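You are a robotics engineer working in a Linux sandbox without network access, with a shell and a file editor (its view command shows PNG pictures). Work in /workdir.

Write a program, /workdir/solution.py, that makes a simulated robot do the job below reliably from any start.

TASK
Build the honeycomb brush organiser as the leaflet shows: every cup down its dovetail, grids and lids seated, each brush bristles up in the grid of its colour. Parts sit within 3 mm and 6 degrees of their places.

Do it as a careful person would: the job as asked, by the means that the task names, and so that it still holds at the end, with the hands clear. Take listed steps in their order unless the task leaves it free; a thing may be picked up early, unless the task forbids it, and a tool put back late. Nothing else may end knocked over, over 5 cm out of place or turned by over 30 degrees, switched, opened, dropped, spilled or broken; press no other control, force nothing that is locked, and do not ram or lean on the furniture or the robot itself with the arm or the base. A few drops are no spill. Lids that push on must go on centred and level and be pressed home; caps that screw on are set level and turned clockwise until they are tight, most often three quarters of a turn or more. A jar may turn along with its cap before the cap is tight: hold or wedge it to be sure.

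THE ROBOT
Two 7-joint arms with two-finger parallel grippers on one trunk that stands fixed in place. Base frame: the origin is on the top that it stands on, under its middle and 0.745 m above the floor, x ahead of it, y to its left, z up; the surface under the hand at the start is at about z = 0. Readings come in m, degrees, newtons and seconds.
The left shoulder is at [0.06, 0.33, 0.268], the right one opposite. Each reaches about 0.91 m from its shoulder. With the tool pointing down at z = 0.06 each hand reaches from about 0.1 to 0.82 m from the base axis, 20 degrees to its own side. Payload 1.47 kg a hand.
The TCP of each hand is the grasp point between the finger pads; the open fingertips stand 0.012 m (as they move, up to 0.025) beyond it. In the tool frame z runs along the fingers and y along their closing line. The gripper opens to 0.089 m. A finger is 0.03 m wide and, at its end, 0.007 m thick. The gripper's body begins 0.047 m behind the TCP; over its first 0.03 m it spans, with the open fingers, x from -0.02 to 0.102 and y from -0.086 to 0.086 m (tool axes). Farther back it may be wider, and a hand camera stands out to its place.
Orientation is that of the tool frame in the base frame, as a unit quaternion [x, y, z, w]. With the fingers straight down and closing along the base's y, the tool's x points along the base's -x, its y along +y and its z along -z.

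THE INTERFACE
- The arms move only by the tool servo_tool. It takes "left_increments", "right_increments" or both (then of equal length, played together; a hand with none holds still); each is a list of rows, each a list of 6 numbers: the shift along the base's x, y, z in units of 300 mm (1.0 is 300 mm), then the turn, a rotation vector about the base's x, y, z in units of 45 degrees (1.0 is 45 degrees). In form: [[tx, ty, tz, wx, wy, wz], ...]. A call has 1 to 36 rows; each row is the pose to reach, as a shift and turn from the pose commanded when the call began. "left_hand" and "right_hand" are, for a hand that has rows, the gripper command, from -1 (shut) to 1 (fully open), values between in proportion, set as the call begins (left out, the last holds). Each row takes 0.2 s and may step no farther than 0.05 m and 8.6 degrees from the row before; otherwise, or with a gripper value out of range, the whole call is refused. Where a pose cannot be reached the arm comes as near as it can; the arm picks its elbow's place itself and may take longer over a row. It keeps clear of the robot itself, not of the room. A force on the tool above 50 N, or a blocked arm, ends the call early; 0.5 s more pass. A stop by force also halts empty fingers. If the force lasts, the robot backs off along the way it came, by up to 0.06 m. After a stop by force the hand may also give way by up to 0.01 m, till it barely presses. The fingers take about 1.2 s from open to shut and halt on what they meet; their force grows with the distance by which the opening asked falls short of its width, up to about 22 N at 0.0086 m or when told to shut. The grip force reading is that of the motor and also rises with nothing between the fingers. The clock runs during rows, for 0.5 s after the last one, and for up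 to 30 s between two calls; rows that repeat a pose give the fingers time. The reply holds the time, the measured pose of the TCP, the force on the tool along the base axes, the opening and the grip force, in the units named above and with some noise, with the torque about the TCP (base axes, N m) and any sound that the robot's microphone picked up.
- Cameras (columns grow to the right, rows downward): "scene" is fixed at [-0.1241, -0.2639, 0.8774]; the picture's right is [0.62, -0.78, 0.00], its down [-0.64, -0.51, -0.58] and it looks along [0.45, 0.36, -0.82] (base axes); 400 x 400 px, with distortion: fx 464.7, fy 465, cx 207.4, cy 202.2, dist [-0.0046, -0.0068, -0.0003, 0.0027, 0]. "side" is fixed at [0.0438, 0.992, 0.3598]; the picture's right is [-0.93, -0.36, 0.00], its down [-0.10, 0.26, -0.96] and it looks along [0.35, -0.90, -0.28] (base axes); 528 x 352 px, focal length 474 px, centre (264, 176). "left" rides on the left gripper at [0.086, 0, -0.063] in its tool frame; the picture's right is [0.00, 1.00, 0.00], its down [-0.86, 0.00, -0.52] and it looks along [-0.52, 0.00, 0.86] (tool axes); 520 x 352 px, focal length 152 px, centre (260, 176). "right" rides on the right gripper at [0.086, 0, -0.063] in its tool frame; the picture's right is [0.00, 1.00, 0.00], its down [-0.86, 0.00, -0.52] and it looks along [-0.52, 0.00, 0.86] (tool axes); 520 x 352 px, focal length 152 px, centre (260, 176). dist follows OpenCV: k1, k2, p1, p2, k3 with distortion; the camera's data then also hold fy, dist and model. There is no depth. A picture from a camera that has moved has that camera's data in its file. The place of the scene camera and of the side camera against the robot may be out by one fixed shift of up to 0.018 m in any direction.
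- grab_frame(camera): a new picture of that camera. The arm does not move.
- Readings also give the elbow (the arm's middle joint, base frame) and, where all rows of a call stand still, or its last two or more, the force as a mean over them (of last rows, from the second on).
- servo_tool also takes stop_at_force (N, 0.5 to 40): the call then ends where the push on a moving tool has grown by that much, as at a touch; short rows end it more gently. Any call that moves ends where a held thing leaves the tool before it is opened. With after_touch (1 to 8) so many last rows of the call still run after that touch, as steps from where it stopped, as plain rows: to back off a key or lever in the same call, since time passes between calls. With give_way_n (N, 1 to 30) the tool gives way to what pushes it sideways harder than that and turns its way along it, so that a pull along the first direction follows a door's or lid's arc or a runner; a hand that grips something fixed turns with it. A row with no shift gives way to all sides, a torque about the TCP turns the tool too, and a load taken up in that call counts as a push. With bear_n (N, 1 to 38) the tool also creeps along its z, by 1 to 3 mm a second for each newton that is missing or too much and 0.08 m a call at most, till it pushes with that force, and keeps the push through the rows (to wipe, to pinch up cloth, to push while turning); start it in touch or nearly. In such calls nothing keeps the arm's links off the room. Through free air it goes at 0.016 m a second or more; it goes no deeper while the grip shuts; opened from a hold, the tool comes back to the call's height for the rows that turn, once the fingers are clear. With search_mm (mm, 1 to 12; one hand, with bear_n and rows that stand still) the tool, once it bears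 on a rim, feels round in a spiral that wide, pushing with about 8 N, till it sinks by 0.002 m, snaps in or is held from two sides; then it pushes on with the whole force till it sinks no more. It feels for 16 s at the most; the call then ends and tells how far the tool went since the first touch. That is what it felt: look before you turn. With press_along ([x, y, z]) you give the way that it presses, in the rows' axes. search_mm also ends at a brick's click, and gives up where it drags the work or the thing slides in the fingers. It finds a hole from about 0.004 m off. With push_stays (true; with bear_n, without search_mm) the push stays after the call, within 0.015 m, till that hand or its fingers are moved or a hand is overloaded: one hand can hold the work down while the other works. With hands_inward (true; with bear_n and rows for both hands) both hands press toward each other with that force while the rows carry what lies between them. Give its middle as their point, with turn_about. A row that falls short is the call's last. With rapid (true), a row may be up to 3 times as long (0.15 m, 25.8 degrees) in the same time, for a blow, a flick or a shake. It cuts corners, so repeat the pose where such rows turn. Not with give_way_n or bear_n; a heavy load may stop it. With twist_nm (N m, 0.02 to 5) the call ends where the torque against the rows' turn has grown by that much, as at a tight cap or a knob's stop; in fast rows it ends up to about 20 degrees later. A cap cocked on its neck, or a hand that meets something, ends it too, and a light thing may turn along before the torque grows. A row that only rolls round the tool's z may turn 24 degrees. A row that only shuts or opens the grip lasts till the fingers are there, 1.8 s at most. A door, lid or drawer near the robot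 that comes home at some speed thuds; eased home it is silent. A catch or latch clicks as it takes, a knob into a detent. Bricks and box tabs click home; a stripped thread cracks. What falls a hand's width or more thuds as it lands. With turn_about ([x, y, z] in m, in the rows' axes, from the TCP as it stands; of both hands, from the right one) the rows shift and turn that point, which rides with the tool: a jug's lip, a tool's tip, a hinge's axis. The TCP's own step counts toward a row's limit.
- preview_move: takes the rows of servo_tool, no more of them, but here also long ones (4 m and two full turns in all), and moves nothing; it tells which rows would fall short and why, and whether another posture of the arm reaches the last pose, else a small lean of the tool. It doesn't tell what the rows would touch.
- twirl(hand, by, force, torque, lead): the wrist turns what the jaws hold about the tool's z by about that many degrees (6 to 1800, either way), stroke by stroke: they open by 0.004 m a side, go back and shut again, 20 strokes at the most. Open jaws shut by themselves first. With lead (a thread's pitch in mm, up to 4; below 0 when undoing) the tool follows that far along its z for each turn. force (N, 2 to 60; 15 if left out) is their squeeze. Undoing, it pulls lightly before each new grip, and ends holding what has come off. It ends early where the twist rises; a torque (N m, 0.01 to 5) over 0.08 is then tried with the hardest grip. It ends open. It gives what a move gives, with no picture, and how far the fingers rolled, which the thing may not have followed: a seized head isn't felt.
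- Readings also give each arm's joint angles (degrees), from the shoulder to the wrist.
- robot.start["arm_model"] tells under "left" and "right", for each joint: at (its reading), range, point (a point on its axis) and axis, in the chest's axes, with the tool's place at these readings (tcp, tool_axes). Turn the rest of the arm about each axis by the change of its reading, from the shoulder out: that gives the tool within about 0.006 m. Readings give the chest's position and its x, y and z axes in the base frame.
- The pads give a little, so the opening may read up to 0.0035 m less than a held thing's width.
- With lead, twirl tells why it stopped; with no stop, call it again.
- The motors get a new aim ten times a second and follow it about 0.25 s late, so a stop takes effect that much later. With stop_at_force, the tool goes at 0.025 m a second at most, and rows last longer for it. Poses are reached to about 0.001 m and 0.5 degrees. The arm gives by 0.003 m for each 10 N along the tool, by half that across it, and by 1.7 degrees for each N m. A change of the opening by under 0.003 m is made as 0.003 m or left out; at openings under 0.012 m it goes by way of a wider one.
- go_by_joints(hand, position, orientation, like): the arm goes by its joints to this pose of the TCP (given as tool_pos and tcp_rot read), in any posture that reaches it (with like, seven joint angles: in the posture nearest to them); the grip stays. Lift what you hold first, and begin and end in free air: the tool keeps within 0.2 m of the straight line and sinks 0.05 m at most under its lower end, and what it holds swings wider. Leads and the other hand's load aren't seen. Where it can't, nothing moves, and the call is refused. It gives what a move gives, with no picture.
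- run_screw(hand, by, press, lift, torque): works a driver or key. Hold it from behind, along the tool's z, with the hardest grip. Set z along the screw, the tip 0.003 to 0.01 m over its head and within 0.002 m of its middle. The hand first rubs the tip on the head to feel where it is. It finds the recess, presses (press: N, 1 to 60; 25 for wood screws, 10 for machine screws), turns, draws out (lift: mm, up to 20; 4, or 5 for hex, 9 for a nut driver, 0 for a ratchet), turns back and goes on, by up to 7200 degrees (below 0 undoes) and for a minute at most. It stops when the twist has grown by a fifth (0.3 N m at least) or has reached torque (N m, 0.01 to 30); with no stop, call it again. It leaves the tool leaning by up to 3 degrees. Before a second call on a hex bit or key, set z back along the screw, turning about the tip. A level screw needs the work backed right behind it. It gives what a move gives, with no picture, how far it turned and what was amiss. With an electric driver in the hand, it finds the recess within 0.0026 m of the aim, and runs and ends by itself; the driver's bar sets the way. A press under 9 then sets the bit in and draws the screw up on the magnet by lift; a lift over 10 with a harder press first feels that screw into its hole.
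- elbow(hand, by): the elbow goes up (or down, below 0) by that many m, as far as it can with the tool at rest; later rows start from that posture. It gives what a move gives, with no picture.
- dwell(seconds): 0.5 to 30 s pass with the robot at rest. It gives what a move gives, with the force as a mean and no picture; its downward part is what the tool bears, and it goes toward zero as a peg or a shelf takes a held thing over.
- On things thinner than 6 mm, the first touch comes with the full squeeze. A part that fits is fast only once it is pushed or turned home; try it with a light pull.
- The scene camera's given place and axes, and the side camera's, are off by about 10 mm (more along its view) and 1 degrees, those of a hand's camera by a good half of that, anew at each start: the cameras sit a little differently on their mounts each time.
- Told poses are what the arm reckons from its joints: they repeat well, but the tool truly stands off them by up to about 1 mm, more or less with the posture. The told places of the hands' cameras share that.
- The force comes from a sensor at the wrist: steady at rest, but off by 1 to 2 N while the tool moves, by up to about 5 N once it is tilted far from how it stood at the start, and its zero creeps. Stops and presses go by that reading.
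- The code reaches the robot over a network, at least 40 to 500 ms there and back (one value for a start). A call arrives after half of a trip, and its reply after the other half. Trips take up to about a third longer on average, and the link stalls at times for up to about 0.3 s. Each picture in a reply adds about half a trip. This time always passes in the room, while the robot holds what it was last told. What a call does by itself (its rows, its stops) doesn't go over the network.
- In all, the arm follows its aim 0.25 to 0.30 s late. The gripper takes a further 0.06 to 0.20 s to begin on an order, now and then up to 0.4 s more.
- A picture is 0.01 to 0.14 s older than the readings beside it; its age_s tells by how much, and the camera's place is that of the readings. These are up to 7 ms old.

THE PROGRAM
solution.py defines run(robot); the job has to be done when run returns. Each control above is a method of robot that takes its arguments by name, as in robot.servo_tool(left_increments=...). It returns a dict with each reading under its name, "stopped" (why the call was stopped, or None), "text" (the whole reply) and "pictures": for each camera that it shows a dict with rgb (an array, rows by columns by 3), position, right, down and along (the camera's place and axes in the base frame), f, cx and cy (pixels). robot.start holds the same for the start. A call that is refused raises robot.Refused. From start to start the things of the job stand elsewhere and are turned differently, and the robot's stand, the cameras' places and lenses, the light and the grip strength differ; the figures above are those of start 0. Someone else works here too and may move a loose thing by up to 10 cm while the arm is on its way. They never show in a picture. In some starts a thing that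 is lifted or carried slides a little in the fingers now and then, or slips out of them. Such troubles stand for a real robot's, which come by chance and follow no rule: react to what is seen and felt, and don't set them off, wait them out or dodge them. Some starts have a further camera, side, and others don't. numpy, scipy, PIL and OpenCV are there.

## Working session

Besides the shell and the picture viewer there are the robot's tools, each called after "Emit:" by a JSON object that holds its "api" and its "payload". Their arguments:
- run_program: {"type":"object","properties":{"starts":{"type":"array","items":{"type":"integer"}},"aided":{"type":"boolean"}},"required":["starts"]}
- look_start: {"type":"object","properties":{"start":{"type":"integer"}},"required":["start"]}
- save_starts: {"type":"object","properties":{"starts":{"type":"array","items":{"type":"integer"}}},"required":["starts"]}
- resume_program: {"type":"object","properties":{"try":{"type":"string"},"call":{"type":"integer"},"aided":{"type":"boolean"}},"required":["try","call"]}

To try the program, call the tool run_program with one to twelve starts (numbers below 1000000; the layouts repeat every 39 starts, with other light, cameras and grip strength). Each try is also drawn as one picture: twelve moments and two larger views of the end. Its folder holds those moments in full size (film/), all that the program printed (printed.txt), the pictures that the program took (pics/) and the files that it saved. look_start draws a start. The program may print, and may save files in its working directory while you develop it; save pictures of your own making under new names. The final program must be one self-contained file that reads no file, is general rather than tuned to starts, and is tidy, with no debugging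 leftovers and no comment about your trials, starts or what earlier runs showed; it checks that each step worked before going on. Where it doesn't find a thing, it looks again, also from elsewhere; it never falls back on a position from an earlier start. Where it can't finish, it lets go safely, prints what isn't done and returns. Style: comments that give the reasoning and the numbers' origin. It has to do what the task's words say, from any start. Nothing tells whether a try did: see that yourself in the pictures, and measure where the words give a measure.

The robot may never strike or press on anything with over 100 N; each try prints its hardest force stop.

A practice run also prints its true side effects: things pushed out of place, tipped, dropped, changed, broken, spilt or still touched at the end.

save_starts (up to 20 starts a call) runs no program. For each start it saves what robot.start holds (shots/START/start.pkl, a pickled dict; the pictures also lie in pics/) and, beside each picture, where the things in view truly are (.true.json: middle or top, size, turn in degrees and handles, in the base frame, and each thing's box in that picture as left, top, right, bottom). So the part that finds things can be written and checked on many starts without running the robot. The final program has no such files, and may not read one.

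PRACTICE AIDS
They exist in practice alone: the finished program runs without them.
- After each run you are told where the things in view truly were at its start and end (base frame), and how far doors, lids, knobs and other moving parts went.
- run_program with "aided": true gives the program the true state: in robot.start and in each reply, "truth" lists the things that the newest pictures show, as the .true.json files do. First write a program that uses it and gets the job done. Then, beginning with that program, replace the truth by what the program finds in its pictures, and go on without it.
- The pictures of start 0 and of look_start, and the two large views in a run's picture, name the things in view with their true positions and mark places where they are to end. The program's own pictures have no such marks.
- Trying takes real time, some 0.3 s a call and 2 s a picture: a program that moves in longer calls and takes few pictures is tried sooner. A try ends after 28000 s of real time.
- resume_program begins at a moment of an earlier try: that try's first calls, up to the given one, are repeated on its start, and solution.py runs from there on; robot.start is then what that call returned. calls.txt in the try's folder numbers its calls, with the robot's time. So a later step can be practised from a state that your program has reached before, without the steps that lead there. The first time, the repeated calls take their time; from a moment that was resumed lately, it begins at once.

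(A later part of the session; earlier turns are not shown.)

```bash
cd /workdir && cat src/e_finding.py
```

```text
# ----------------------------------------------------------------------------
# Finding the stand, and on it the true place of a hand's camera.
# ----------------------------------------------------------------------------
STAND = SHAPES["stand"]
HUB_MARKS = STAND.marks[STAND.marks[:, 2] > HUB_TOP - 1e-4]
SIXTH_TURNS = [rotation((0, 0, yaw)) for yaw in range(0, 60, 10)]
# The support of a true fit lies between 0.45 and 0.9. That of a false one is about 0.25, and up to 0.5 as a search's best.
REFUTED, PLAUSIBLE, FOUND = 0.35, 0.4, 0.55
GLINT = {"warm": 0.65, "copper": 0.75}      # knobs and ferrules glint, and show their colour in only this share of views


def like_turn(place, model, period=60):
    """Of a symmetric thing's equal poses, the one turned most like the model."""
    turn = bearing(place[:3, :3].T @ model[:3, 0])
    return place @ spin(z=turn - wrap(turn, period))


def find_stand(views, middle, radius, others=(), slack=(8, 8, 8, 1, 1, 8)):
    """The stand within radius of middle, or None. By default it may seem sunk or aslant, as it
    does to a camera that is not yet calibrated."""
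    places = lattice((-radius, -radius, 0), (radius, radius, 0), 0.0025) + (*middle[:2], 0)
    scores, turns = search(lambda view, turn: HUB_MARKS, SIXTH_TURNS, places, views, 1.0)
    fits = [refine(STAND, pose(places[k], SIXTH_TURNS[turns[k]]), views, others, slack, WIDE + NARROW)
            for k in peaks(scores, places, 0.015, 2 + int(radius / 0.02))]
    return max((fit for fit in fits if fit.support > FOUND and fit.seen > 30), key=lambda fit: fit.support, default=None)


def find_moved(shape, place, views, others):
    """The stand with what is built on it, within 0.12 m and 60 degrees of place; or None."""
    places = lattice((-0.12, -0.12, 0), (0.12, 0.12, 0), 0.003) + place[:3, 3]
    turns = [rotation((0, 0, yaw)) @ place[:3, :3] for yaw in range(-60, 61, 5)]
    marks = shape.edges(UP)
    marks = marks[(marks[:, 2] > 0.05) & (np.abs(marks[:, 5]) < 0.1) & ~shape.hides(UP, marks[:, :3])]     # the rims
    scores, best = search(lambda view, turn: marks[::len(marks) // 200 + 1], turns, places, views, 1.0)
    fits = [refine(shape, pose(places[k], turns[best[k]]), views, others, ON_TABLE) for k in peaks(scores, places, 0.015, 6)]
    return max((fit for fit in fits if fit.support > FOUND - 0.1), key=lambda fit: fit.support, default=None)


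def calibrate(arm, sightings, stand, stand_slack):
    """Find how the camera sits on its mount from (view, the stand's pose by that view alone).

    Gives the fit of the stand, which may shift and turn on the table by about stand_slack.
    """
    slack = np.array([6, 6, 12, 0.7, 0.7, 0.7, stand_slack, stand_slack, stand_slack])   # the mounts' stated scatter
    corners = np.array([(*corner, z) for corner in hexagon(FLAT)[::2] for z in (PLATE_TOP, HUB_TOP)])
    seen = [apply(inverse(view.camera) @ like_turn(place, stand), corners) for view, place in sightings]
    views = [view for view, _ in sightings]

    def moved(x):
        return stand @ nudge((x[6], x[7], 0, 0, 0, x[8]))

    def misfit(x):
        gaps = [apply(view.told @ nudge(x), points) - apply(moved(x), corners) for view, points in zip(views, seen)]
        return np.concatenate([np.ravel(gaps) / 0.002, x / slack])

    # First make the single sightings agree, which brings the edges within reach; then fit the edges.
    rough = optimize.least_squares(misfit, np.zeros(9), loss="soft_l1").x
    for spans in (WIDE, NARROW):
        arm.camera_error = nudge(rough)
        terms = [(view, view.visible_edges(STAND, moved(rough)),
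                  lambda x, told=view.told: inverse(told @ nudge(rough + x)) @ moved(rough + x)) for view in views]
        rough = rough + adjust(terms, slack, spans)
    arm.camera_error = nudge(rough)
    return judge(STAND, moved(rough), views)


# ----------------------------------------------------------------------------
# Finding the other things.
# ----------------------------------------------------------------------------
def nearest(views, point, most, within=0.42):
    """The views that have point in the picture from close by."""
    ranked = sorted(views, key=lambda view: -view.nearness(point))
    return [view for view in ranked if np.linalg.norm(view.camera[:3, 3] - point) < within
            and view.colour_votes(point, "white")][:most]


def find_leaflet(views):
    """The leaflet leans back by 30 degrees on an easel, somewhere along the back of the table."""
    shape, places = SHAPES["leaflet"], lattice((0.42, 0.0, 0), (0.6, 0.44, 0), 0.004)
    turns = [rotation((0, 0, yaw)) @ rotation((0, 30, 0)) for yaw in range(-14, 15, 2)]
    scores, best = search(lambda view, turn: shape.marks[::2], turns, places, views)
    k = scores.argmax()
    fit = refine(shape, pose(places[k], turns[best[k]]), views, slack=(3, 3, 1, 0.3, 0.5, 1), pivot=np.eye(4))
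    return fit if fit.support > 0.35 else None      # its thin lines bear less than a body's edges


def find_table_edge(views, start, end):
    """Where an edge of the table's top crosses the line from start to end, about square to it; or None."""
    places = lattice((*start, 0), (*end, 0), 0.004)
    marks = np.array([(0, y, 0, 0, 1, 0, 1) for y in np.arange(-0.1, 0.1, 0.004)])
    turns = [rotation((0, 0, bearing(places[-1] - places[0]) + yaw)) for yaw in range(-6, 7, 2)]
    scores, _ = search(lambda view, turn: marks, turns, places, views)
    return places[scores.argmax()] if scores.max() > 0.22 else None     # the wood's grain and soft shadows score less


def attitudes(tilts, step, rolls):
    """Turns that tilt a thing's axis by each of tilts, toward all sides, step degrees apart."""
    return [rotation((0, 0, side)) @ rotation((0, tilt, 0)) @ rotation((0, 0, roll)) for tilt in tilts
            for side in np.linspace(0, 360, max(1, round(360 * np.sin(np.radians(tilt)) / step)), endpoint=False)
            for roll in rolls]


def ways_to_rest(kind, fallen):
    """How a cup or cover may lie. Each way is the height of a point on its axis, the heights above the
    table at which that point may be, the part's turns, and colours that have to show near that point."""
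    paint, colour = SHAPES[kind].paint, COLOUR[kind]
    standing = attitudes((0, 14), 14, range(0, 60, 10))     # one foot on the board's edge tilts a part
    if kind in CUPS:
        height = CUP_HEIGHT[kind]
        if fallen:
            ball = UP * height / 2 + 0.015 * np.vstack([np.eye(3), -np.eye(3)])
            return [(height / 2, np.arange(0.026, 0.058, 0.004), attitudes((30, 45, 60, 75, 90), 10, (0, 30)), {colour: ball})]
        return [(height, height + np.array([0.001, BOARD_TOP - 0.001, PLATE_TOP]), standing, paint)]
    if not fallen:
        return [(LID_TOP, np.arange(0.012, 0.025, 0.004), standing, paint)]
    # A fallen cover may lie on the organiser, stand on edge, or rest on its knob and an edge of its plate.
    paint, rolls = {**paint, colour: 0.4 * paint[colour]}, range(0, 60, 15)
    return [(LID_TOP, np.arange(0.012, 0.125, 0.004), attitudes((0, 15, 30, 50), 16, rolls), paint),
            (LID_TOP, np.arange(0.024, 0.038, 0.004), attitudes((70, 90), 16, rolls), paint),
            (0, 0.025 + np.array([0, BOARD_TOP]), attitudes([141], 9, [0]), {colour: paint[colour] * (1, 1, 0)})]


def colour_share(views, points, colour):
    """How much of points (places by points by 3) has the colour, over the views that show them."""
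    agree, total, points = 0.0, 0.05, np.ascontiguousarray(points.swapaxes(0, 1), np.float32)
    for view in views:
        votes, near = view.colour_votes(points, colour), view.nearness(points[0])
        agree, total = agree + (votes > 0).mean(axis=0) * near, total + (votes != 0).mean(axis=0) * near
    return agree / total


def likeness(kind, place, views, others):
    """How well the worst of a part's colours shows where it should; 1 if none of it is in sight."""
    shares = []
    for colour, points in SHAPES[kind].paint.items():
        if colour != "warm" or tilt_of(place) < 110:    # a cover on its back hides its knob
            colour = "warm" if colour == "copper" and lies(place) else colour   # seen square on, a ferrule glints
            points = apply(place, points)
            votes = np.concatenate([view.colour_votes(points, colour)[view.shows(points, others)] for view in views])
            shares.append(((votes > 0).sum() + 0.5) / ((votes != 0).sum() + 0.5) / GLINT.get(colour, 1))
    return min(shares)


def fitting_shape(kind):
    """Loose cups are fitted without their rail, whose side is judged afterwards."""
    return PLAIN_CUPS.get(kind, SHAPES[kind])


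def guesses(kind, fallen, *search_terms):
    """Rough poses at which the pictures suggest a part of this kind."""
    if kind in BRUSHES:
        return brush_guesses(kind, fallen, *search_terms)
    return [place for way in ways_to_rest(kind, fallen) for place in body_guesses(kind, fallen, way, *search_terms)]


def body_guesses(kind, fallen, way, views, low, high, ruled_out, most):
    """The likeliest poses of a cup or cover that rests in one way, between the corners low and high."""
    shape, (anchor, heights, turns, paint) = fitting_shape(kind), way
    step = 0.004 if fallen and kind in CUPS else 0.003
    cells = {}
    for height in heights:
        places = lattice((*low, height), (*high, height), step)
        for colour, points in paint.items():
            places = places[colour_share(views, places[:, None] + points - UP * anchor, colour) > 0.45 * GLINT.get(colour, 1)]
        for place in places[~ruled_out(places)]:
            cells.setdefault(tuple(place // 0.07), []).append(place)
    found = []
    # Which edges are in sight, and where an outline runs, is worked out once for each cell of places.
    for places in map(np.array, cells.values()):
        middle = places.mean(axis=0)

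        def marks_for(view, turn):
            eye = turn.T @ (view.camera[:3, 3] - middle) + UP * anchor
            marks = shape.edges(eye)
            marks = marks[np.abs(marks[:, 2] - anchor) < (0.03 if kind in CUPS and not fallen else 0.07)]
            return marks[~shape.hides(eye, marks[:, :3])] - (0, 0, anchor, 0, 0, 0, 0)

        scores, best = search(marks_for, turns, places, nearest(views, middle, 4))
        found += [(scores[k], *places[k], best[k]) for k in peaks(scores, places, 0.012, 3)]
    found = np.array(found).reshape(-1, 5)
    return [pose(found[k, 1:4], turns[int(found[k, 4])]) @ shift(z=-anchor)
            for k in peaks(found[:, 0], found[:, 1:4], 0.012, most)]


def brush_guesses(kind, fallen, views, low, high, ruled_out, most):
    """The same for a brush: a straight rod of the handle's colour that runs into a ferrule."""
    anchor, colour = 0.085, COLOUR[kind]
    axes = np.array([turn[:, 2] for turn in attitudes(range(0, 101, 5) if fallen else [0], 5, [0])])
    found = [np.zeros((0, 7))]
    for height in np.arange(0.005, 0.13, 0.003) if fallen else [anchor + BOARD_TOP]:
        places = lattice((*low, height), (*high, height), 0.003 if fallen else 0.002)
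        places = places[colour_share(views, places[:, None], colour) > (0.6 if fallen else 0.4)]
        places = places[~ruled_out(places)]
        above_table = axes[np.minimum(height - axes[:, 2] * anchor, height + axes[:, 2] * 0.07) > -0.002]
        for some in np.array_split(places, len(places) * len(above_table) // 30000 + 1):
            rods = np.hstack([np.repeat(some, len(above_table), axis=0), np.tile(above_table, (len(some), 1))])
            for along, shade in ((-0.02, colour), (0.018, colour), (np.mean(FERRULE) - anchor, "warm")):
                rods = rods[colour_share(views, (rods[:, :3] + along * rods[:, 3:])[:, None], shade) > 0.4]
            score, total = np.zeros(len(rods)), np.full(len(rods), 2.0)
            for view in views if len(rods) else ():
                aside = np.cross(rods[:, 3:], rods[:, :3] - view.camera[:3, 3])
                aside *= HANDLE / np.linalg.norm(aside, axis=1, keepdims=True)
                marks = np.stack([np.column_stack([along * rods[:, 3:] + side * aside, rods[:, 3:], np.ones(len(rods))])
                                  for along in np.linspace(-0.03, 0.05, 8) for side in (-1, 1)], axis=1)
                agreement, weight = sweep(view, marks, rods[:, :3], 1.0)
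                score, total = score + agreement * view.nearness(rods[:, :3]), total + weight * view.nearness(rods[:, :3])
            found.append(np.column_stack([score / total, rods]))
    found = np.vstack(found)
    return [pose(found[k, 1:4], turn_onto(UP, found[k, 4:])) @ shift(z=-anchor)
            for k in peaks(found[:, 0], found[:, 1:4], 0.012, most)]


def either_end(kind, place):
    """A cup's pose, and that of one that takes up the same room with foot and mouth exchanged."""
    return place, place @ shift(z=CUP_HEIGHT[kind]) @ spin(x=180)


def look_alikes(kind, place):
    """Poses that a rough search cannot tell from place."""
    if kind in CUPS:
        return [end @ spin(z=roll) for end in either_end(kind, place) for roll in range(0, 60, 15 if lies(place) else 60)]
    return [place, place @ spin(z=60)] if "grid" in kind else [place]


def polished(kind, place, views, others):
    """A part fitted once more. A middling fit may have stuck with only one end
    of the part right: it is tried again, with either end swung aside by 10 mm."""
    shape = fitting_shape(kind)
    fits = [refine(shape, place, views, others, spans=NARROW)]
    if REFUTED < fits[0].support < FOUND + 0.1:
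        for end, lean in itertools.product((0, 2 * shape.middle[2]), polygon(np.degrees(0.005 / shape.reach), 4)):
            fits.append(refine(shape, place @ shift(z=end) @ spin(*lean) @ shift(z=-end), views, others))
    return max(fits, key=lambda fit: fit.support + 0.03 * (fit is fits[0]))


def best_fit(kind, place, views, others):
    """The best of the look-alikes; a toppled cup more likely leans mouth up, which settles a near tie."""
    shape = fitting_shape(kind)
    views = nearest(views, apply(place, shape.middle), 6)
    fits = [refine(shape, alike, views, others) for alike in look_alikes(kind, place)]
    fit = max(fits, key=lambda fit: fit.support + 0.02 * fit.pose[2, 2])
    fit = polished(kind, fit.pose, views, others)
    fit.likeness = likeness(kind, fit.pose, views, others) if views else 0
    return fit


def rail_votes(kind, place, view, others):
    """For each of a cup's six sides, how much the picture speaks for the rail being there.

    Edges that a rail would show count for it where they are found, and against it where not.
    """
    votes = []
    for side in range(0, 360, 60):
        trial = place @ spin(z=side)
        fit = judge(RAIL_ALONE, trial, [view], [(PLAIN_CUPS[kind], place), *others])
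        votes.append((fit.support - REFUTED) * fit.seen)
    return np.array(votes)


def mouth_vote(kind, place, view, others):
    """The same for the cup's mouth being where its pose says. A mouth has 0.2 to 0.75 of its rim's
    brightness, while a foot is as bright in its middle as at its edge."""
    rings = np.vstack([polygon(MOUTH / 2, 6), polygon((MOUTH + FLAT) / 2, 6)])
    points = apply(place, [(*point, CUP_HEIGHT[kind] + 0.0005) for point in rings])
    shown, tones = view.shows(points, others).reshape(2, 6), view.tones_at(points).mean(axis=1).reshape(2, 6)
    if shown.sum(axis=1).min() < 4 or angle_between(view.camera[:3, 3] - points[0], place[:3, 2]) > 72:
        return 0.0
    middle, rim = (np.median(ring[seen]) ** 2 for ring, seen in zip(tones, shown))
    return np.clip(50 * (0.77 - middle / rim), -12, 12) * np.sqrt(view.nearness(points[0]))


# ----------------------------------------------------------------------------
# A part in the fingers: it can shift along the pads and pivot between them.
# ----------------------------------------------------------------------------
def knocked_poses(shape, view, expected, pads):
    """Rough poses of a held part that a knock has pushed up the fingers or turned right round between them."""
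    anchor, grip = pads[:3, 3], expected @ pads
    places = apply(grip, lattice((-0.02, 0, -0.035), (0.02, 0, 0.02), 0.0015))
    turns = [(grip @ spin(y=pivot) @ inverse(pads))[:3, :3] for pivot in range(-110, 111, 4)]

    def marks_for(view, turn):
        eye = turn.T @ (view.camera[:3, 3] - grip[:3, 3]) + anchor
        marks = shape.edges(eye)
        return marks[~shape.hides(eye, marks[:, :3])] - (*anchor, 0, 0, 0, 0)

    scores, best = search(marks_for, turns, places, [view], 1.0)
    return [pose(places[k], turns[best[k]]) @ shift(*-anchor) for k in peaks(scores, places, 0.004, 12)]


def fit_held(shape, view, tool, roll):
    """Fit a cup or cover that was taken with the tool at this pose in its frame. Tells also whether it has slid.

    A knob lets its cover turn by roll degrees or so.
    """
    expected, pads = view.tool @ inverse(tool), tool @ shift(z=0.015)

    def best_of(starts):
        fits = [refine(shape, start, [view], (), (2, 0.7, 2, 0.7, 5, roll), WIDE + NARROW, pads) for start in starts]
        return max(fits, key=lambda fit: fit.support * min(fit.seen, 30), default=Fit(expected, 0, 0))

    fit = refine(shape, expected, [view], (), (1.7, 0.7, 0.7, 0.7, 1.5, roll), WIDE, pads)
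    slid = best_of(lifted(expected @ pads @ nudge((along, 0, 0, 0, pivot, 0)) @ inverse(pads), -drop)     # by its weight
                   for along, drop, pivot in itertools.product((-5, 0, 5), (0, 0.005, 0.01, 0.015), (-12, 0, 12)))
    log("  free", "%.2f > %.2f %d" % (fit.support, slid.support, slid.seen), diff(inverse(view.tool) @ expected @ pads, inverse(view.tool) @ slid.pose @ pads)) #DEV
    if max(fit.support, slid.support) < FOUND - 0.1:
        knocked = best_of(knocked_poses(shape, view, expected, pads))
        log("  wide", "%.2f %d" % (knocked.support, knocked.seen), diff(inverse(view.tool) @ expected @ pads, inverse(view.tool) @ knocked.pose @ pads)) #DEV
        slid = knocked if knocked.support > FOUND and knocked.seen > 30 else slid   # among so many, only a good fit counts
    return (slid, True) if slid.support > max(fit.support + 0.1, PLAUSIBLE) else (fit, False)


def tones_along(view, place, heights, aside=0.0):
    """The picture's tones at these heights of a rod, or that far beside it."""
    across = unit(np.cross(place[:3, 2], view.camera[:3, 3] - place[:3, 3]))
    return view.tones_at(apply(place, np.outer(heights, UP)) + aside * across)


def ferrule_shift(view, place):
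    """By how much a held brush's ferrule begins higher than its pose says: where the colour turns warm."""
    heights = FERRULE[0] + np.arange(-0.035, 0.015, 0.00025)
    red, _, blue = sum(tones_along(view, place, heights, aside) for aside in (-0.0025, 0, 0.0025)).T
    seen = heights[20 + np.convolve((red - blue) / (red + blue), np.repeat([1, -1], 20), "valid").argmax()]
    eye = apply(inverse(place), view.camera[:3, 3])
    return seen + (eye[2] - seen) * HANDLE / np.hypot(*eye[:2]) - FERRULE[0]    # that edge is on the rod's near side


def tip_shift(view, place):
    """The same for the handle's end; or None if it does not stand out from all that is round it."""
    heights = np.arange(0.08, -0.05, -0.00025)
    tones = [tones_along(view, place, heights, aside) for aside in (0, -0.0065, 0.0065)]
    core, left, right = np.linalg.norm(tones - np.median(tones[0][heights > 0.05], axis=0), axis=2)
    # Against the handle's own tone, its shading stays under 30, a grid of its colour under 65, the table near 120.
    first = np.argmax((core > 32) & (heights < 0.05))
    contrast = core[first:first + 20].max()
    if not first or contrast < 65:
        return None
    end = first - 8 + np.argmax(core[first - 8:] > contrast / 2)
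    if min(np.median(side[end - 32:end]) for side in (left, right)) < 65:
        return None
    return heights[end] + 0.0005    # a rounded end, seen aslant, looks half a millimetre longer


def fit_held_brush(shape, view, tool):
    """A held brush slides and pivots in a plane with the camera, where its outline shows neither.
    The ferrule's edge tells the one and the tip the other. Gives the pose and tip_shift."""
    pivot = pose(UP * 0.122, tool[:3, :3])
    place = refine(shape, view.tool @ inverse(tool), [view], (), (0.01, 1, 0.01, 1, 0.01, 1), WIDE, pivot).pose
    slide = ferrule_shift(view, place)
    if abs(slide) > 0.002:      # below that, the height at which it was taken is the surer
        place = place @ shift(z=slide)
    tip, eye = tip_shift(view, place), view.camera[:3, 3]
    log("  brush slide %.1f tip" % (slide * 1000), tip and round(tip * 1000, 1)) #DEV
    if tip is not None:
        sight = unit(apply(place, UP * tip) - eye)
        place = max((place @ pivot @ spin(y=angle) @ inverse(pivot) for angle in np.arange(-25, 25, 0.1)),
                    key=lambda turned_so: unit(turned_so[:3, 3] - eye) @ sight)
    return place, tip
```

```bash
cd /workdir && grep -h "calibrated" runs/03[13]_start*/log.txt | cut -c1-200; echo; head -c 9000 runs/033_start477127/log.txt
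```

```text
42 calibrated left 7 0.80 (0.403 0.211 0.000 y32 t0) d(5.8 0.1 1.8|0.0 -0.2 0.0)
73 calibrated right 4 0.75 (0.403 0.212 0.000 y-88 t0) d(3.5 5.4 7.0|0.0 -0.2 -0.4)
41 calibrated left 6 0.82 (0.201 0.187 0.000 y53 t0) d(3.3 -4.1 -9.2|0.1 0.7 -0.2)
70 calibrated right 5 0.69 (0.201 0.187 0.000 y-67 t0) d(-2.2 6.3 -4.5|-0.6 0.6 0.3)
46 calibrated left 6 0.66 (0.211 0.187 0.000 y10 t0) d(3.4 6.3 -2.3|0.5 0.1 0.1)
88 calibrated right 5 0.81 (0.211 0.188 0.000 y-110 t0) d(-4.6 6.9 5.4|-0.2 0.3 1.1)
36 calibrated left 8 0.79 (0.322 0.223 0.000 y42 t0) d(-1.3 5.0 11.0|-0.3 0.4 0.4)
63 calibrated right 5 0.80 (0.322 0.224 0.000 y-78 t0) d(6.5 -4.2 5.4|-0.3 -0.4 0.2)
37 calibrated left 8 0.80 (0.364 0.210 0.000 y30 t0) d(-3.3 3.1 4.9|-0.2 -0.5 -0.0)
67 calibrated right 4 0.79 (0.364 0.211 0.000 y-90 t0) d(-1.3 -3.1 2.3|0.1 -0.1 0.7)
38 calibrated left 8 0.84 (0.300 0.200 0.000 y30 t0) d(1.1 6.1 -5.2|0.7 -0.5 0.4)
71 calibrated right 5 0.82 (0.300 0.200 0.000 y-90 t0) d(2.0 0.8 1.2|0.3 -0.1 0.2)
34 calibrated left 6 0.77 (0.294 0.098 0.000 y3 t0) d(-6.0 -4.7 -6.3|0.0 0.4 0.7)
61 calibrated right 6 0.79 (0.294 0.099 0.000 y-118 t0) d(-3.3 2.1 13.1|0.3 -0.1 0.1)
39 calibrated left 8 0.80 (0.280 0.212 0.000 y54 t0) d(2.9 -0.7 2.4|0.3 -0.9 0.1)
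70 calibrated right 5 0.82 (0.278 0.212 0.000 y-66 t0) d(-0.2 -5.2 -6.9|0.3 -0.4 0.2)
38 calibrated left 8 0.70 (0.257 0.224 0.000 y49 t0) d(0.6 -0.2 3.6|0.6 0.5 -0.1)
67 calibrated right 5 0.65 (0.258 0.224 0.000 y-71 t0) d(1.0 -3.6 4.6|0.2 0.1 0.3)
37 calibrated left 8 0.76 (0.286 0.197 0.000 y13 t0) d(6.4 0.9 -9.5|-0.1 -0.4 0.0)
66 calibrated right 5 0.77 (0.287 0.197 0.000 y-107 t0) d(-3.8 -4.4 -0.3|-0.7 -0.7 -0.2)
39 calibrated left 8 0.80 (0.373 0.222 0.000 y9 t0) d(2.7 -2.8 1.3|0.0 -0.3 0.7)
67 calibrated right 4 0.80 (0.373 0.223 0.000 y-111 t0) d(2.7 1.8 -14.4|0.2 -0.0 0.1)
36 calibrated left 7 0.82 (0.312 0.143 0.000 y17 t0) d(3.5 0.1 -10.2|0.3 -0.8 -0.6)
65 calibrated right 5 0.69 (0.312 0.143 0.000 y-103 t0) d(2.9 4.7 3.1|0.3 0.4 -0.3)
41 calibrated left 7 0.74 (0.367 0.126 0.000 y26 t0) d(-3.4 -0.2 2.4|0.3 0.8 0.0)
77 calibrated right 6 0.81 (0.366 0.127 0.000 y-93 t0) d(4.0 -1.8 -14.5|0.3 -0.1 0.3)
38 calibrated left 8 0.83 (0.278 0.192 0.000 y42 t0) d(1.4 3.3 -5.5|0.6 -0.3 -0.2)
69 calibrated right 5 0.70 (0.278 0.192 0.000 y-78 t0) d(-4.9 2.8 9.3|0.4 -0.2 0.4)
39 calibrated left 6 0.76 (0.353 0.209 0.000 y3 t0) d(4.3 10.0 -12.1|-0.3 0.2 -0.0)
66 calibrated right 5 0.70 (0.353 0.209 0.000 y-117 t0) d(-2.4 -4.9 -5.1|0.3 0.5 -0.5)
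40 calibrated left 6 0.72 (0.230 0.080 0.000 y-4 t0) d(4.2 7.2 0.4|-0.4 -0.4 -0.2)
74 calibrated right 5 0.79 (0.230 0.080 0.000 y-64 t0) d(-1.3 3.2 -3.1|-0.2 -0.0 0.2)
42 calibrated left 8 0.78 (0.285 0.238 0.000 y7 t0) d(-1.4 -0.9 -11.0|0.2 -0.5 0.1)
75 calibrated right 4 0.73 (0.284 0.238 0.000 y-113 t0) d(-2.9 1.8 -0.2|0.2 -0.3 0.1)
43 calibrated left 8 0.68 (0.273 0.283 0.000 y23 t0) d(3.7 -4.2 10.0|-0.5 0.1 -0.3)
81 calibrated right 4 0.80 (0.274 0.282 0.000 y-96 t0) d(2.7 -2.3 5.3|-0.5 0.2 -0.6)
38 calibrated left 8 0.80 (0.324 0.213 0.000 y50 t0) d(-0.2 3.0 -4.7|-0.5 0.2 -0.4)
72 calibrated right 5 0.67 (0.323 0.212 0.000 y-70 t0) d(-0.3 8.3 -12.7|1.1 0.3 -0.2)
39 calibrated left 8 0.83 (0.280 0.219 0.000 y13 t0) d(-5.7 4.3 -2.8|0.4 -0.2 0.3)
70 calibrated right 5 0.69 (0.280 0.220 0.000 y-107 t0) d(3.2 6.6 2.9|0.0 0.1 -0.2)

0 travel right (0.205 -0.777 0.300 y-2 t180) [-72, -2, 0, 107, 0, 75, 0] 2
4 travel left (0.456 0.149 0.217 y47 t165) [18, -1, 0, 120, 15, 69, -122] 1
6 travel left (0.300 0.224 0.217 y42 t165) [13, -35, 0, 149, 13, 75, -129] 1
8 travel left (0.434 0.322 0.217 y69 t165) [-6, -12, 0, 131, 14, 69, -124] 1
11 travel left (0.258 0.406 0.217 y83 t165) [-34, -46, 0, 155, 11, 81, -133] 1
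13 travel left (0.405 0.487 0.217 y94 t165) [-32, -11, 0, 131, 14, 68, -124] 1
16 travel left (0.265 0.565 0.217 y77 t165) [-53, -19, 0, 136, 6, 76, -159] 1
18 travel left (0.381 0.640 0.217 y116 t165) [-51, 1, 0, 117, 15, 69, -121] 1
20 travel left (0.199 0.703 0.217 y140 t165) [-77, -8, 0, 127, 14, 68, -123] 1
23 travel left (0.361 0.148 0.213 y-84 t170) [36, -16, 0, 135, -8, 68, 136] 1
31 travel left (0.322 0.191 0.210 y-164 t155) [17, -16, 0, 135, 14, 82, 29] 1
34 travel left (0.339 0.233 0.212 y-10 t180) [19, -34, 0, 150, 0, 64, -44] 1
37 travel left (0.367 0.210 0.210 y36 t155) [35, -34, 0, 155, -29, 55, -92] 1
39 calibrated left 6 0.76 (0.353 0.209 0.000 y3 t0) d(4.3 10.0 -12.1|-0.3 0.2 -0.0)
39 travel left (0.205 0.777 0.300 y-146 t180) [-72, -2, 0, 107, 0, 75, 0] 1
42 travel right (0.427 -0.295 0.217 y75 t165) [13, -13, 0, 132, -14, 69, 124] 1
46 travel right (0.244 -0.213 0.217 y95 t165) [45, -45, 0, 155, -12, 80, 133] 1
48 travel right (0.398 -0.134 0.217 y100 t165) [37, -9, 0, 128, -14, 68, 123] 1
50 travel right (0.209 -0.067 0.217 y128 t165) [70, -26, 0, 143, -13, 72, 127] 1
52 travel right (0.377 0.018 0.217 y120 t165) [54, 5, 0, 112, -15, 69, 120] 1
53 travel right (0.197 0.080 0.217 y143 t165) [78, -2, 0, 120, -15, 68, 122] 1
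56 travel right (0.325 0.255 0.213 y121 t170) [69, 44, 0, 55, -8, 87, 128] 1
59 travel right (0.321 0.196 0.210 y-159 t155) [57, 46, 0, 53, 15, 102, 36] 1
62 travel right (0.360 0.174 0.212 y-175 t180) [59, 23, 0, 89, 0, 68, -42] 1
64 travel right (0.368 0.209 0.210 y1 t155) [67, 23, 0, 95, -28, 55, -99] 1
66 calibrated right 5 0.70 (0.353 0.209 0.000 y-117 t0) d(-2.4 -4.9 -5.1|0.3 0.5 -0.5)
101 world stand(0.353 0.209 0.000 y-117 t0); leaflet(0.487 0.127 0.001 y6 t30); black brush(0.365 -0.158 0.008 y7 t1); black brush(0.365 -0.068 0.009 y20 t1); purple brush(0.409 -0.157 0.010 y-6 t1); purple brush(0.364 -0.111 0.008 y3 t1); purple brush(0.408 -0.066 0.009 y-2 t0); rack(0.385 -0.112 0.000 y0 t0); tall(0.239 0.352 0.007 y-90 t16)[[0, -26, -22, -16, -16, -18], [-30, -30, -30, -30, -30, -30]]; tall(0.391 0.370 0.007 y-86 t0)[[0, -15, -9, -11, -15, -22], [-30, -30, -30, -30, -30, -30]]; low(0.290 0.587 0.007 y171 t1)[[0, -14, -17, -14, -14, -14], [-29, -30, -30, -30, -30, -30]]; low(0.361 0.597 0.007 y6 t16)[[0, -14, -13, -17, -24, -22], [-29, -30, -30, -30, -30, -30]]; medium(0.222 0.482 0.008 y-54 t0)[[0, -26, -21, -20, -16, -23], [-30, -30, -30, -30, -30, -30]]; medium(0.412 0.468 0.008 y128 t1)[[0, -19, -18, -16, -14, -15], [-30, -30, -30, -30, -30, -30]]; purple grid(0.318 -0.026 0.007 y150 t1); black grid(0.393 0.058 0.004 y88 t11); lid(0.250 -0.156 0.009 y150 t2); lid(0.250 0.004 0.007 y30 t2); lid(0.312 -0.136 0.010 y30 t2); lid(0.250 -0.076 0.008 y-30 t2); black brush(0.360 -0.084 0.006 y-2 t4) missing []
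101 travel right (0.205 -0.777 0.300 y-2 t180) [-72, -2, 0, 107, 0, 75, 0] 3
116 travel left (0.392 0.367 0.180 y91 t175) [-9, -23, 0, 148, 6, 56, -101] 1
119 travel left (0.392 0.367 0.180 y161 t175) [-8, -27, 0, 152, 3, 50, -28] 1
121 travel left (0.392 0.367 0.180 y-79 t175) [-3, -23, 0, 148, -6, 56, 101] 1
125 more rail [[0, -21, -15, -17, -21, -27], [-30, -30, -30, -30, -30, -30]]
125 PICK tall (0.391 0.370 0.007 y-86 t0) left grasp (-0.003 -0.002 0.092 y30 t0) cost 0.0 0.0 0.0  to (0.406 0.211 0.012 y-177 t0)
125 travel left (0.390 0.373 0.175 y154 t180) [-7, -23, 0, 148, 0, 55, -63] 1
130 sight tall 0.59 76 like 1.00 d(1.0 -0.4 2.2|-0.0 -0.5 0.3)
130 rail [[0, -22, -16, -19, -23, -29], [-30, -30, -30, -30, -30, -30]]
132 sight tall 0.62 80 like 1.00 d(1.2 -2.0 0.3|-1.1 -0.6 -0.3)
132 rail [[0, -26, -17, -21, -25, -30], [-30, -30, -30, -30, -30, -30]]
135 down d(-0.4 -0.7 -0.1|-0.2 0.3 -0.2) [ 0.5  0.  -0.2]
137 grip 0.0511 [ 0.4 -0.1 -0.2]
139 travel left (0.409 0.213 0.223 y74 t180) [18, -19, 0, 137, 0, 62, -129] 1
141   free 0.66 > 0.67 82 d(-3.5 0.8 -0.4|0.3 -1.0 -0.2)
141 held tall d(-4.7 0.3 -0.4|0.2 -0.9 -0.2) 
141 hub 0.73 92 d(0.0 -0.3 0.0|0.0 0.0 0.1)
144   free 0.66 > 0.68 81 d(-4.5 0.7 1.4|0.3 -0.4 -0.2)
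144 held tall d(-4.5 0.2 -0.4|0.3 -0.8 -0.0) 
144 hub 0.73 97 d(-0.1 0.1 0.0|0.0 0.0 -0.3)
146 entry [0. 0. 0.] d(-0.1 0.3 -0.2|-0.2 0.0 -0.2) [ 0.5 -0.3 -0.2]
149 lower 5 d(0.5 0.8 24.6|0.3 -0.5 -0.2) [ 2.3  1.6 -0.8]
151 lower 12 d(1.0 0.9 1.5|0.3 -0.2 -0.3) [-0.5  4.1  9.3]
156 hub 0.71 97 d(0.1 0.1 0.0|0.0 0.0 0.1)
156 seated? tall 0.56 77 d(0.9 -0.1 0.3|-1.2 1.4 -0.1) home 0.68 d(-0.4 -0.6 -0.0|-0.0 0.0 -0.4)
156 rail after [0, -1, 0, 0, 0, 0] mouth 12
156 PICK tall (0.239 0.352 0.007 y-90 t16) left grasp (-0.008 0.005 0.089 y-30 t15) cost 0.2 0.6 0.4  to (0.382 0.164 0.012 y122 t0)
156 travel left (0.251 0.333 0.178 y-100 t171) [2, -51, 0, 164, -3, 76, -116] 1
160 sight tall 0.67 68 like 1.00 d(-0.1 -0.4 0.3|0.1 0.4 -0.6)
160 rail [[0, -27, -23, -18, -18, -20], [-30, -30, -30, -30, -30, -30]]
162 sight tall 0.69 74 like 1.00 d(0.4 -0.1 0.1|-0.2 -0.2 0.8)
162 rail [[0, -29, -24, -19, -19, -23], [-30, -30, -30, -30, -30, -30]]
164 down d(-0.3 -0.3 -0.4|-0.0 0.1 -0.1) [ 0.5 -0.7 -0.4]
166 grip 0.0511 [ 0.4 -0.7 -0.1]
169 travel left (0.382 0.156 0.219 y-88 t165) [36, -12, 0, 131, -12, 71, 133] 1
175   free 0.42 > 0.65 78 d(-2.5 0.6 -1.7|-0.0 -0.4 -0.0)
175 slid
175 held tall d(-3.1 0.6 -1.8|-0.0 -0.4 -0.0) 
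175 hub 0.67 80 d(-0.2 0.1 0.0|0.0 -0.0 -0.2)
176   free 0.65 > 0.65 78 d(0.1 0.1 -0.2|-0.0 0.0 -0.1)
176 held tall d(0.1 0.1 -0.1|-0.0 0.0 -0.1) 
176 hub 0.69 88 d(0.2 0.0 -0.0|0.0 -0.0 -0.0)
180 entry [0. 0. 0.] d(0.1 -0.0 -0.1|-0.1 -0.2 0.2) [ 0.  -0.6 -0.8]
182 lower 5 d(0.4 -1.8 37.1|-0.3 -0.5 0.1) [ 1.8 -2.5  0. ]
185 lower 12 d(0.8 -2.1 1.5|-0.0 -0.3 0.2) [ 0.1 -0.4  0.9]
189 hub 0.70 94 d(-0.2 0.1 -0.0|0.0 -0.0 0.2)
189 seated? tall 0.58 73 d(0.3 -0.4 0.4|2.4 -0.3 -0.3) home 0.64 d(-0.2 0.6 -0.0|-0.0 -0.0 -0.2)
189 rail after [2, 0, 0, 0, 0, 1] mouth 12
189 PICK medium (0.412 0.468 0.008 y128 t1) left grasp (-0.003 -0.002 0.070 y30 t0) cost 0.0 0.0 0.3  to (0.378 0.256 0.012 y-118 t0)
189 travel left (0.418 0.466 0.154 y4 t179) [-20, -10, 0, 140, -1, 51, 138] 1
195 sight medium 0.57 74 like 1.00 d(1.7 -0.1 -1.1|0.0 -0.8 0.9)
195 rail [[0, -24, -20, -19, -17, -18], [-30, -30, -30, -30, -30, -30]]
197 sight medium 0.60 78 like 1.00 d(-0.0 -0.0 0.3|0.3 -0.1 0.5)
197 rail [[0, -29, -24, -22, -20, -22], [-30, -30, -30, -30, -30, -30]]
199 down d(0.2 -0.3 0.1|-0.1 -0.2 -0.3) [-0.1 -0.5 -0.1]
201 grip 0.0511 [ 0.  -0.3  0.7]
204 travel left (0.377 0.260 0.201 y105 t180) [12, -27, 0, 147, 0, 60, -75] 1
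209   free 0.43 > 0.67 86 d(-1.9 0.8 -3.0|0.1 -0.0 -0.3)
209 slid
209 held medium d(-1.9 0.7 -3.0|0.1 -0.0 -0.3) 
209 hub 0.78 89 d(0.2 -0.2 0.0|0.0 0.0 0.4)
211   free 0.67 > 0.72 88 d(1.2 -0.0 -2.7|0.2 -1.1 -0.3)
211 held medium d(0.3 -0.1 -0.2|0.1 0.1 -0.2) 
211 hub 0.79 90 d(0.1 -0.1 0.0|0.0 0.0 -0.1)
215 entry [0. 0. 0.] d(0.3 0.3 0.4|-0.2 -0.2 -0.3) [ 0.   0.1 -0.5]
217 lower 5 d(-0.5 0.6 52.7|0.1 0.0 -0.5) [-1.1  2.2 -1. ]
218 lower 12 d(0.5 0.6 52.7|-0.3 0.3 -0.9) [-1.   0.3  0.5]
221 lower 25 d(0.0 1.1 2.1|-0.4 0.3 -0.9) [-6.4  1.8 13.2]
227 hub 0.75 88 d(-0.0 -0.1 0.0|0.0 0.0 -0.2)
227 seated? medium 0.61 53 d(0.3 -0.5 -0.9|0.2 -0.4 -1.5) home 0.61 d(-0.0 -1.2 0.0|-0.0 0.0 -0.8)
227 rail after [0, -1, 0, 0, 0, -1] mouth 12
227 PICK medium (0.222 0.482 0.008 y-54 t0) left grasp (-0.008 0.005 0.067 y-30 t15) cost 0.2 0.1 0.3  to (0.329 0.162 0.012 y63 t0)
227 travel left (0.220 0.503 0.157 y96 t165) [-56, -33, 0, 158, 10, 68, -145] 1
230 sight medium 0.70 71 like 1.00 d(-0.3 0.5 0.2|-0.0 0.1 -0.7)
230 rail [[0, -29, -24, -23, -20, -27], [-30, -30, -30, -30, -30, -30]]
232 sight medium 0.66 74 like 1.00 d(-0.1 -0.4 1.0|0.2 0.1 0.5)
232 rail [[0, -29, -26, -24, -24, -28], [-30, -30, -30, -30, -30, -30]]
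235 down d(0.4 0.1 -0.3|0.0 0.0 -0.0) [-0.2 -0.5 -0.6]
237 grip 0.0511 [-0.2 -0.5 -0.3]
239 travel left (0.321 0.157 0.197 y-147 t165) [43, -33, 0, 154, -17, 56, 84] 1
244   free 0.41 > 0.62 79 d(-3.4 0.7 -0.5|-0.1 0.7 0.2)
244 slid
244 held medium d(-2.8 0.7 -0.4|-0.1 0.7 0.2) 
244 hub 0.79 86 d(-0.0 0.3 0.0|0.0 -0.0 -0.2)
246   free 0.63 > 0.63 79 d(0.4 0.0 -0.3|-0.1 -0.3 0.1)
246 held medium d(0.1 0.1 -0.3|-0.1 -0.3 0.0) 
246 hub 0.79 88 d(-0.1 0.0 0.0|0.0 -0.0 -0.0)
251 entry [ 0. -0.  0.] d(-0.0 -0.4 -0.3|0.1 -0.1 -0.1) [ 0.1 -0.5 -1.1]
252 lower 5 d(-0.1 0.3 61.0|0.1 -0.0 -0.1) [ 0.   0.3 -0.1]
254 lower 10 d(-0.0 0.3 60.7|0.1 0.1 0.1) [-0.8 -0.4 -1.1]
257 entry [0.8 1.6 0. ] d(0.3 1.4 -0.2|0.4 0.2 0.1) [-4.  -1.1 -1.6]
258 lower 5 d(0.7 1.1 60.1|0.5 0.3 0.3) [-3.  -0.2  0.5]
259 lower 10 d(-0.1 1.5 59.4|0.4 -0.0 -0.2) [-3.3 -0.5  0.3]
262 entry [ 1.6 -0.8  0. ] d(2.0 -1.5 
```

Emit:
{"api": "save_starts", "payload": {"starts": [477127]}}

```text
shots/477127: start.pkl, pics/000_scene.true.json, pics/000_right.true.json, pics/000_left.true.json, pics/000_side.true.json
```

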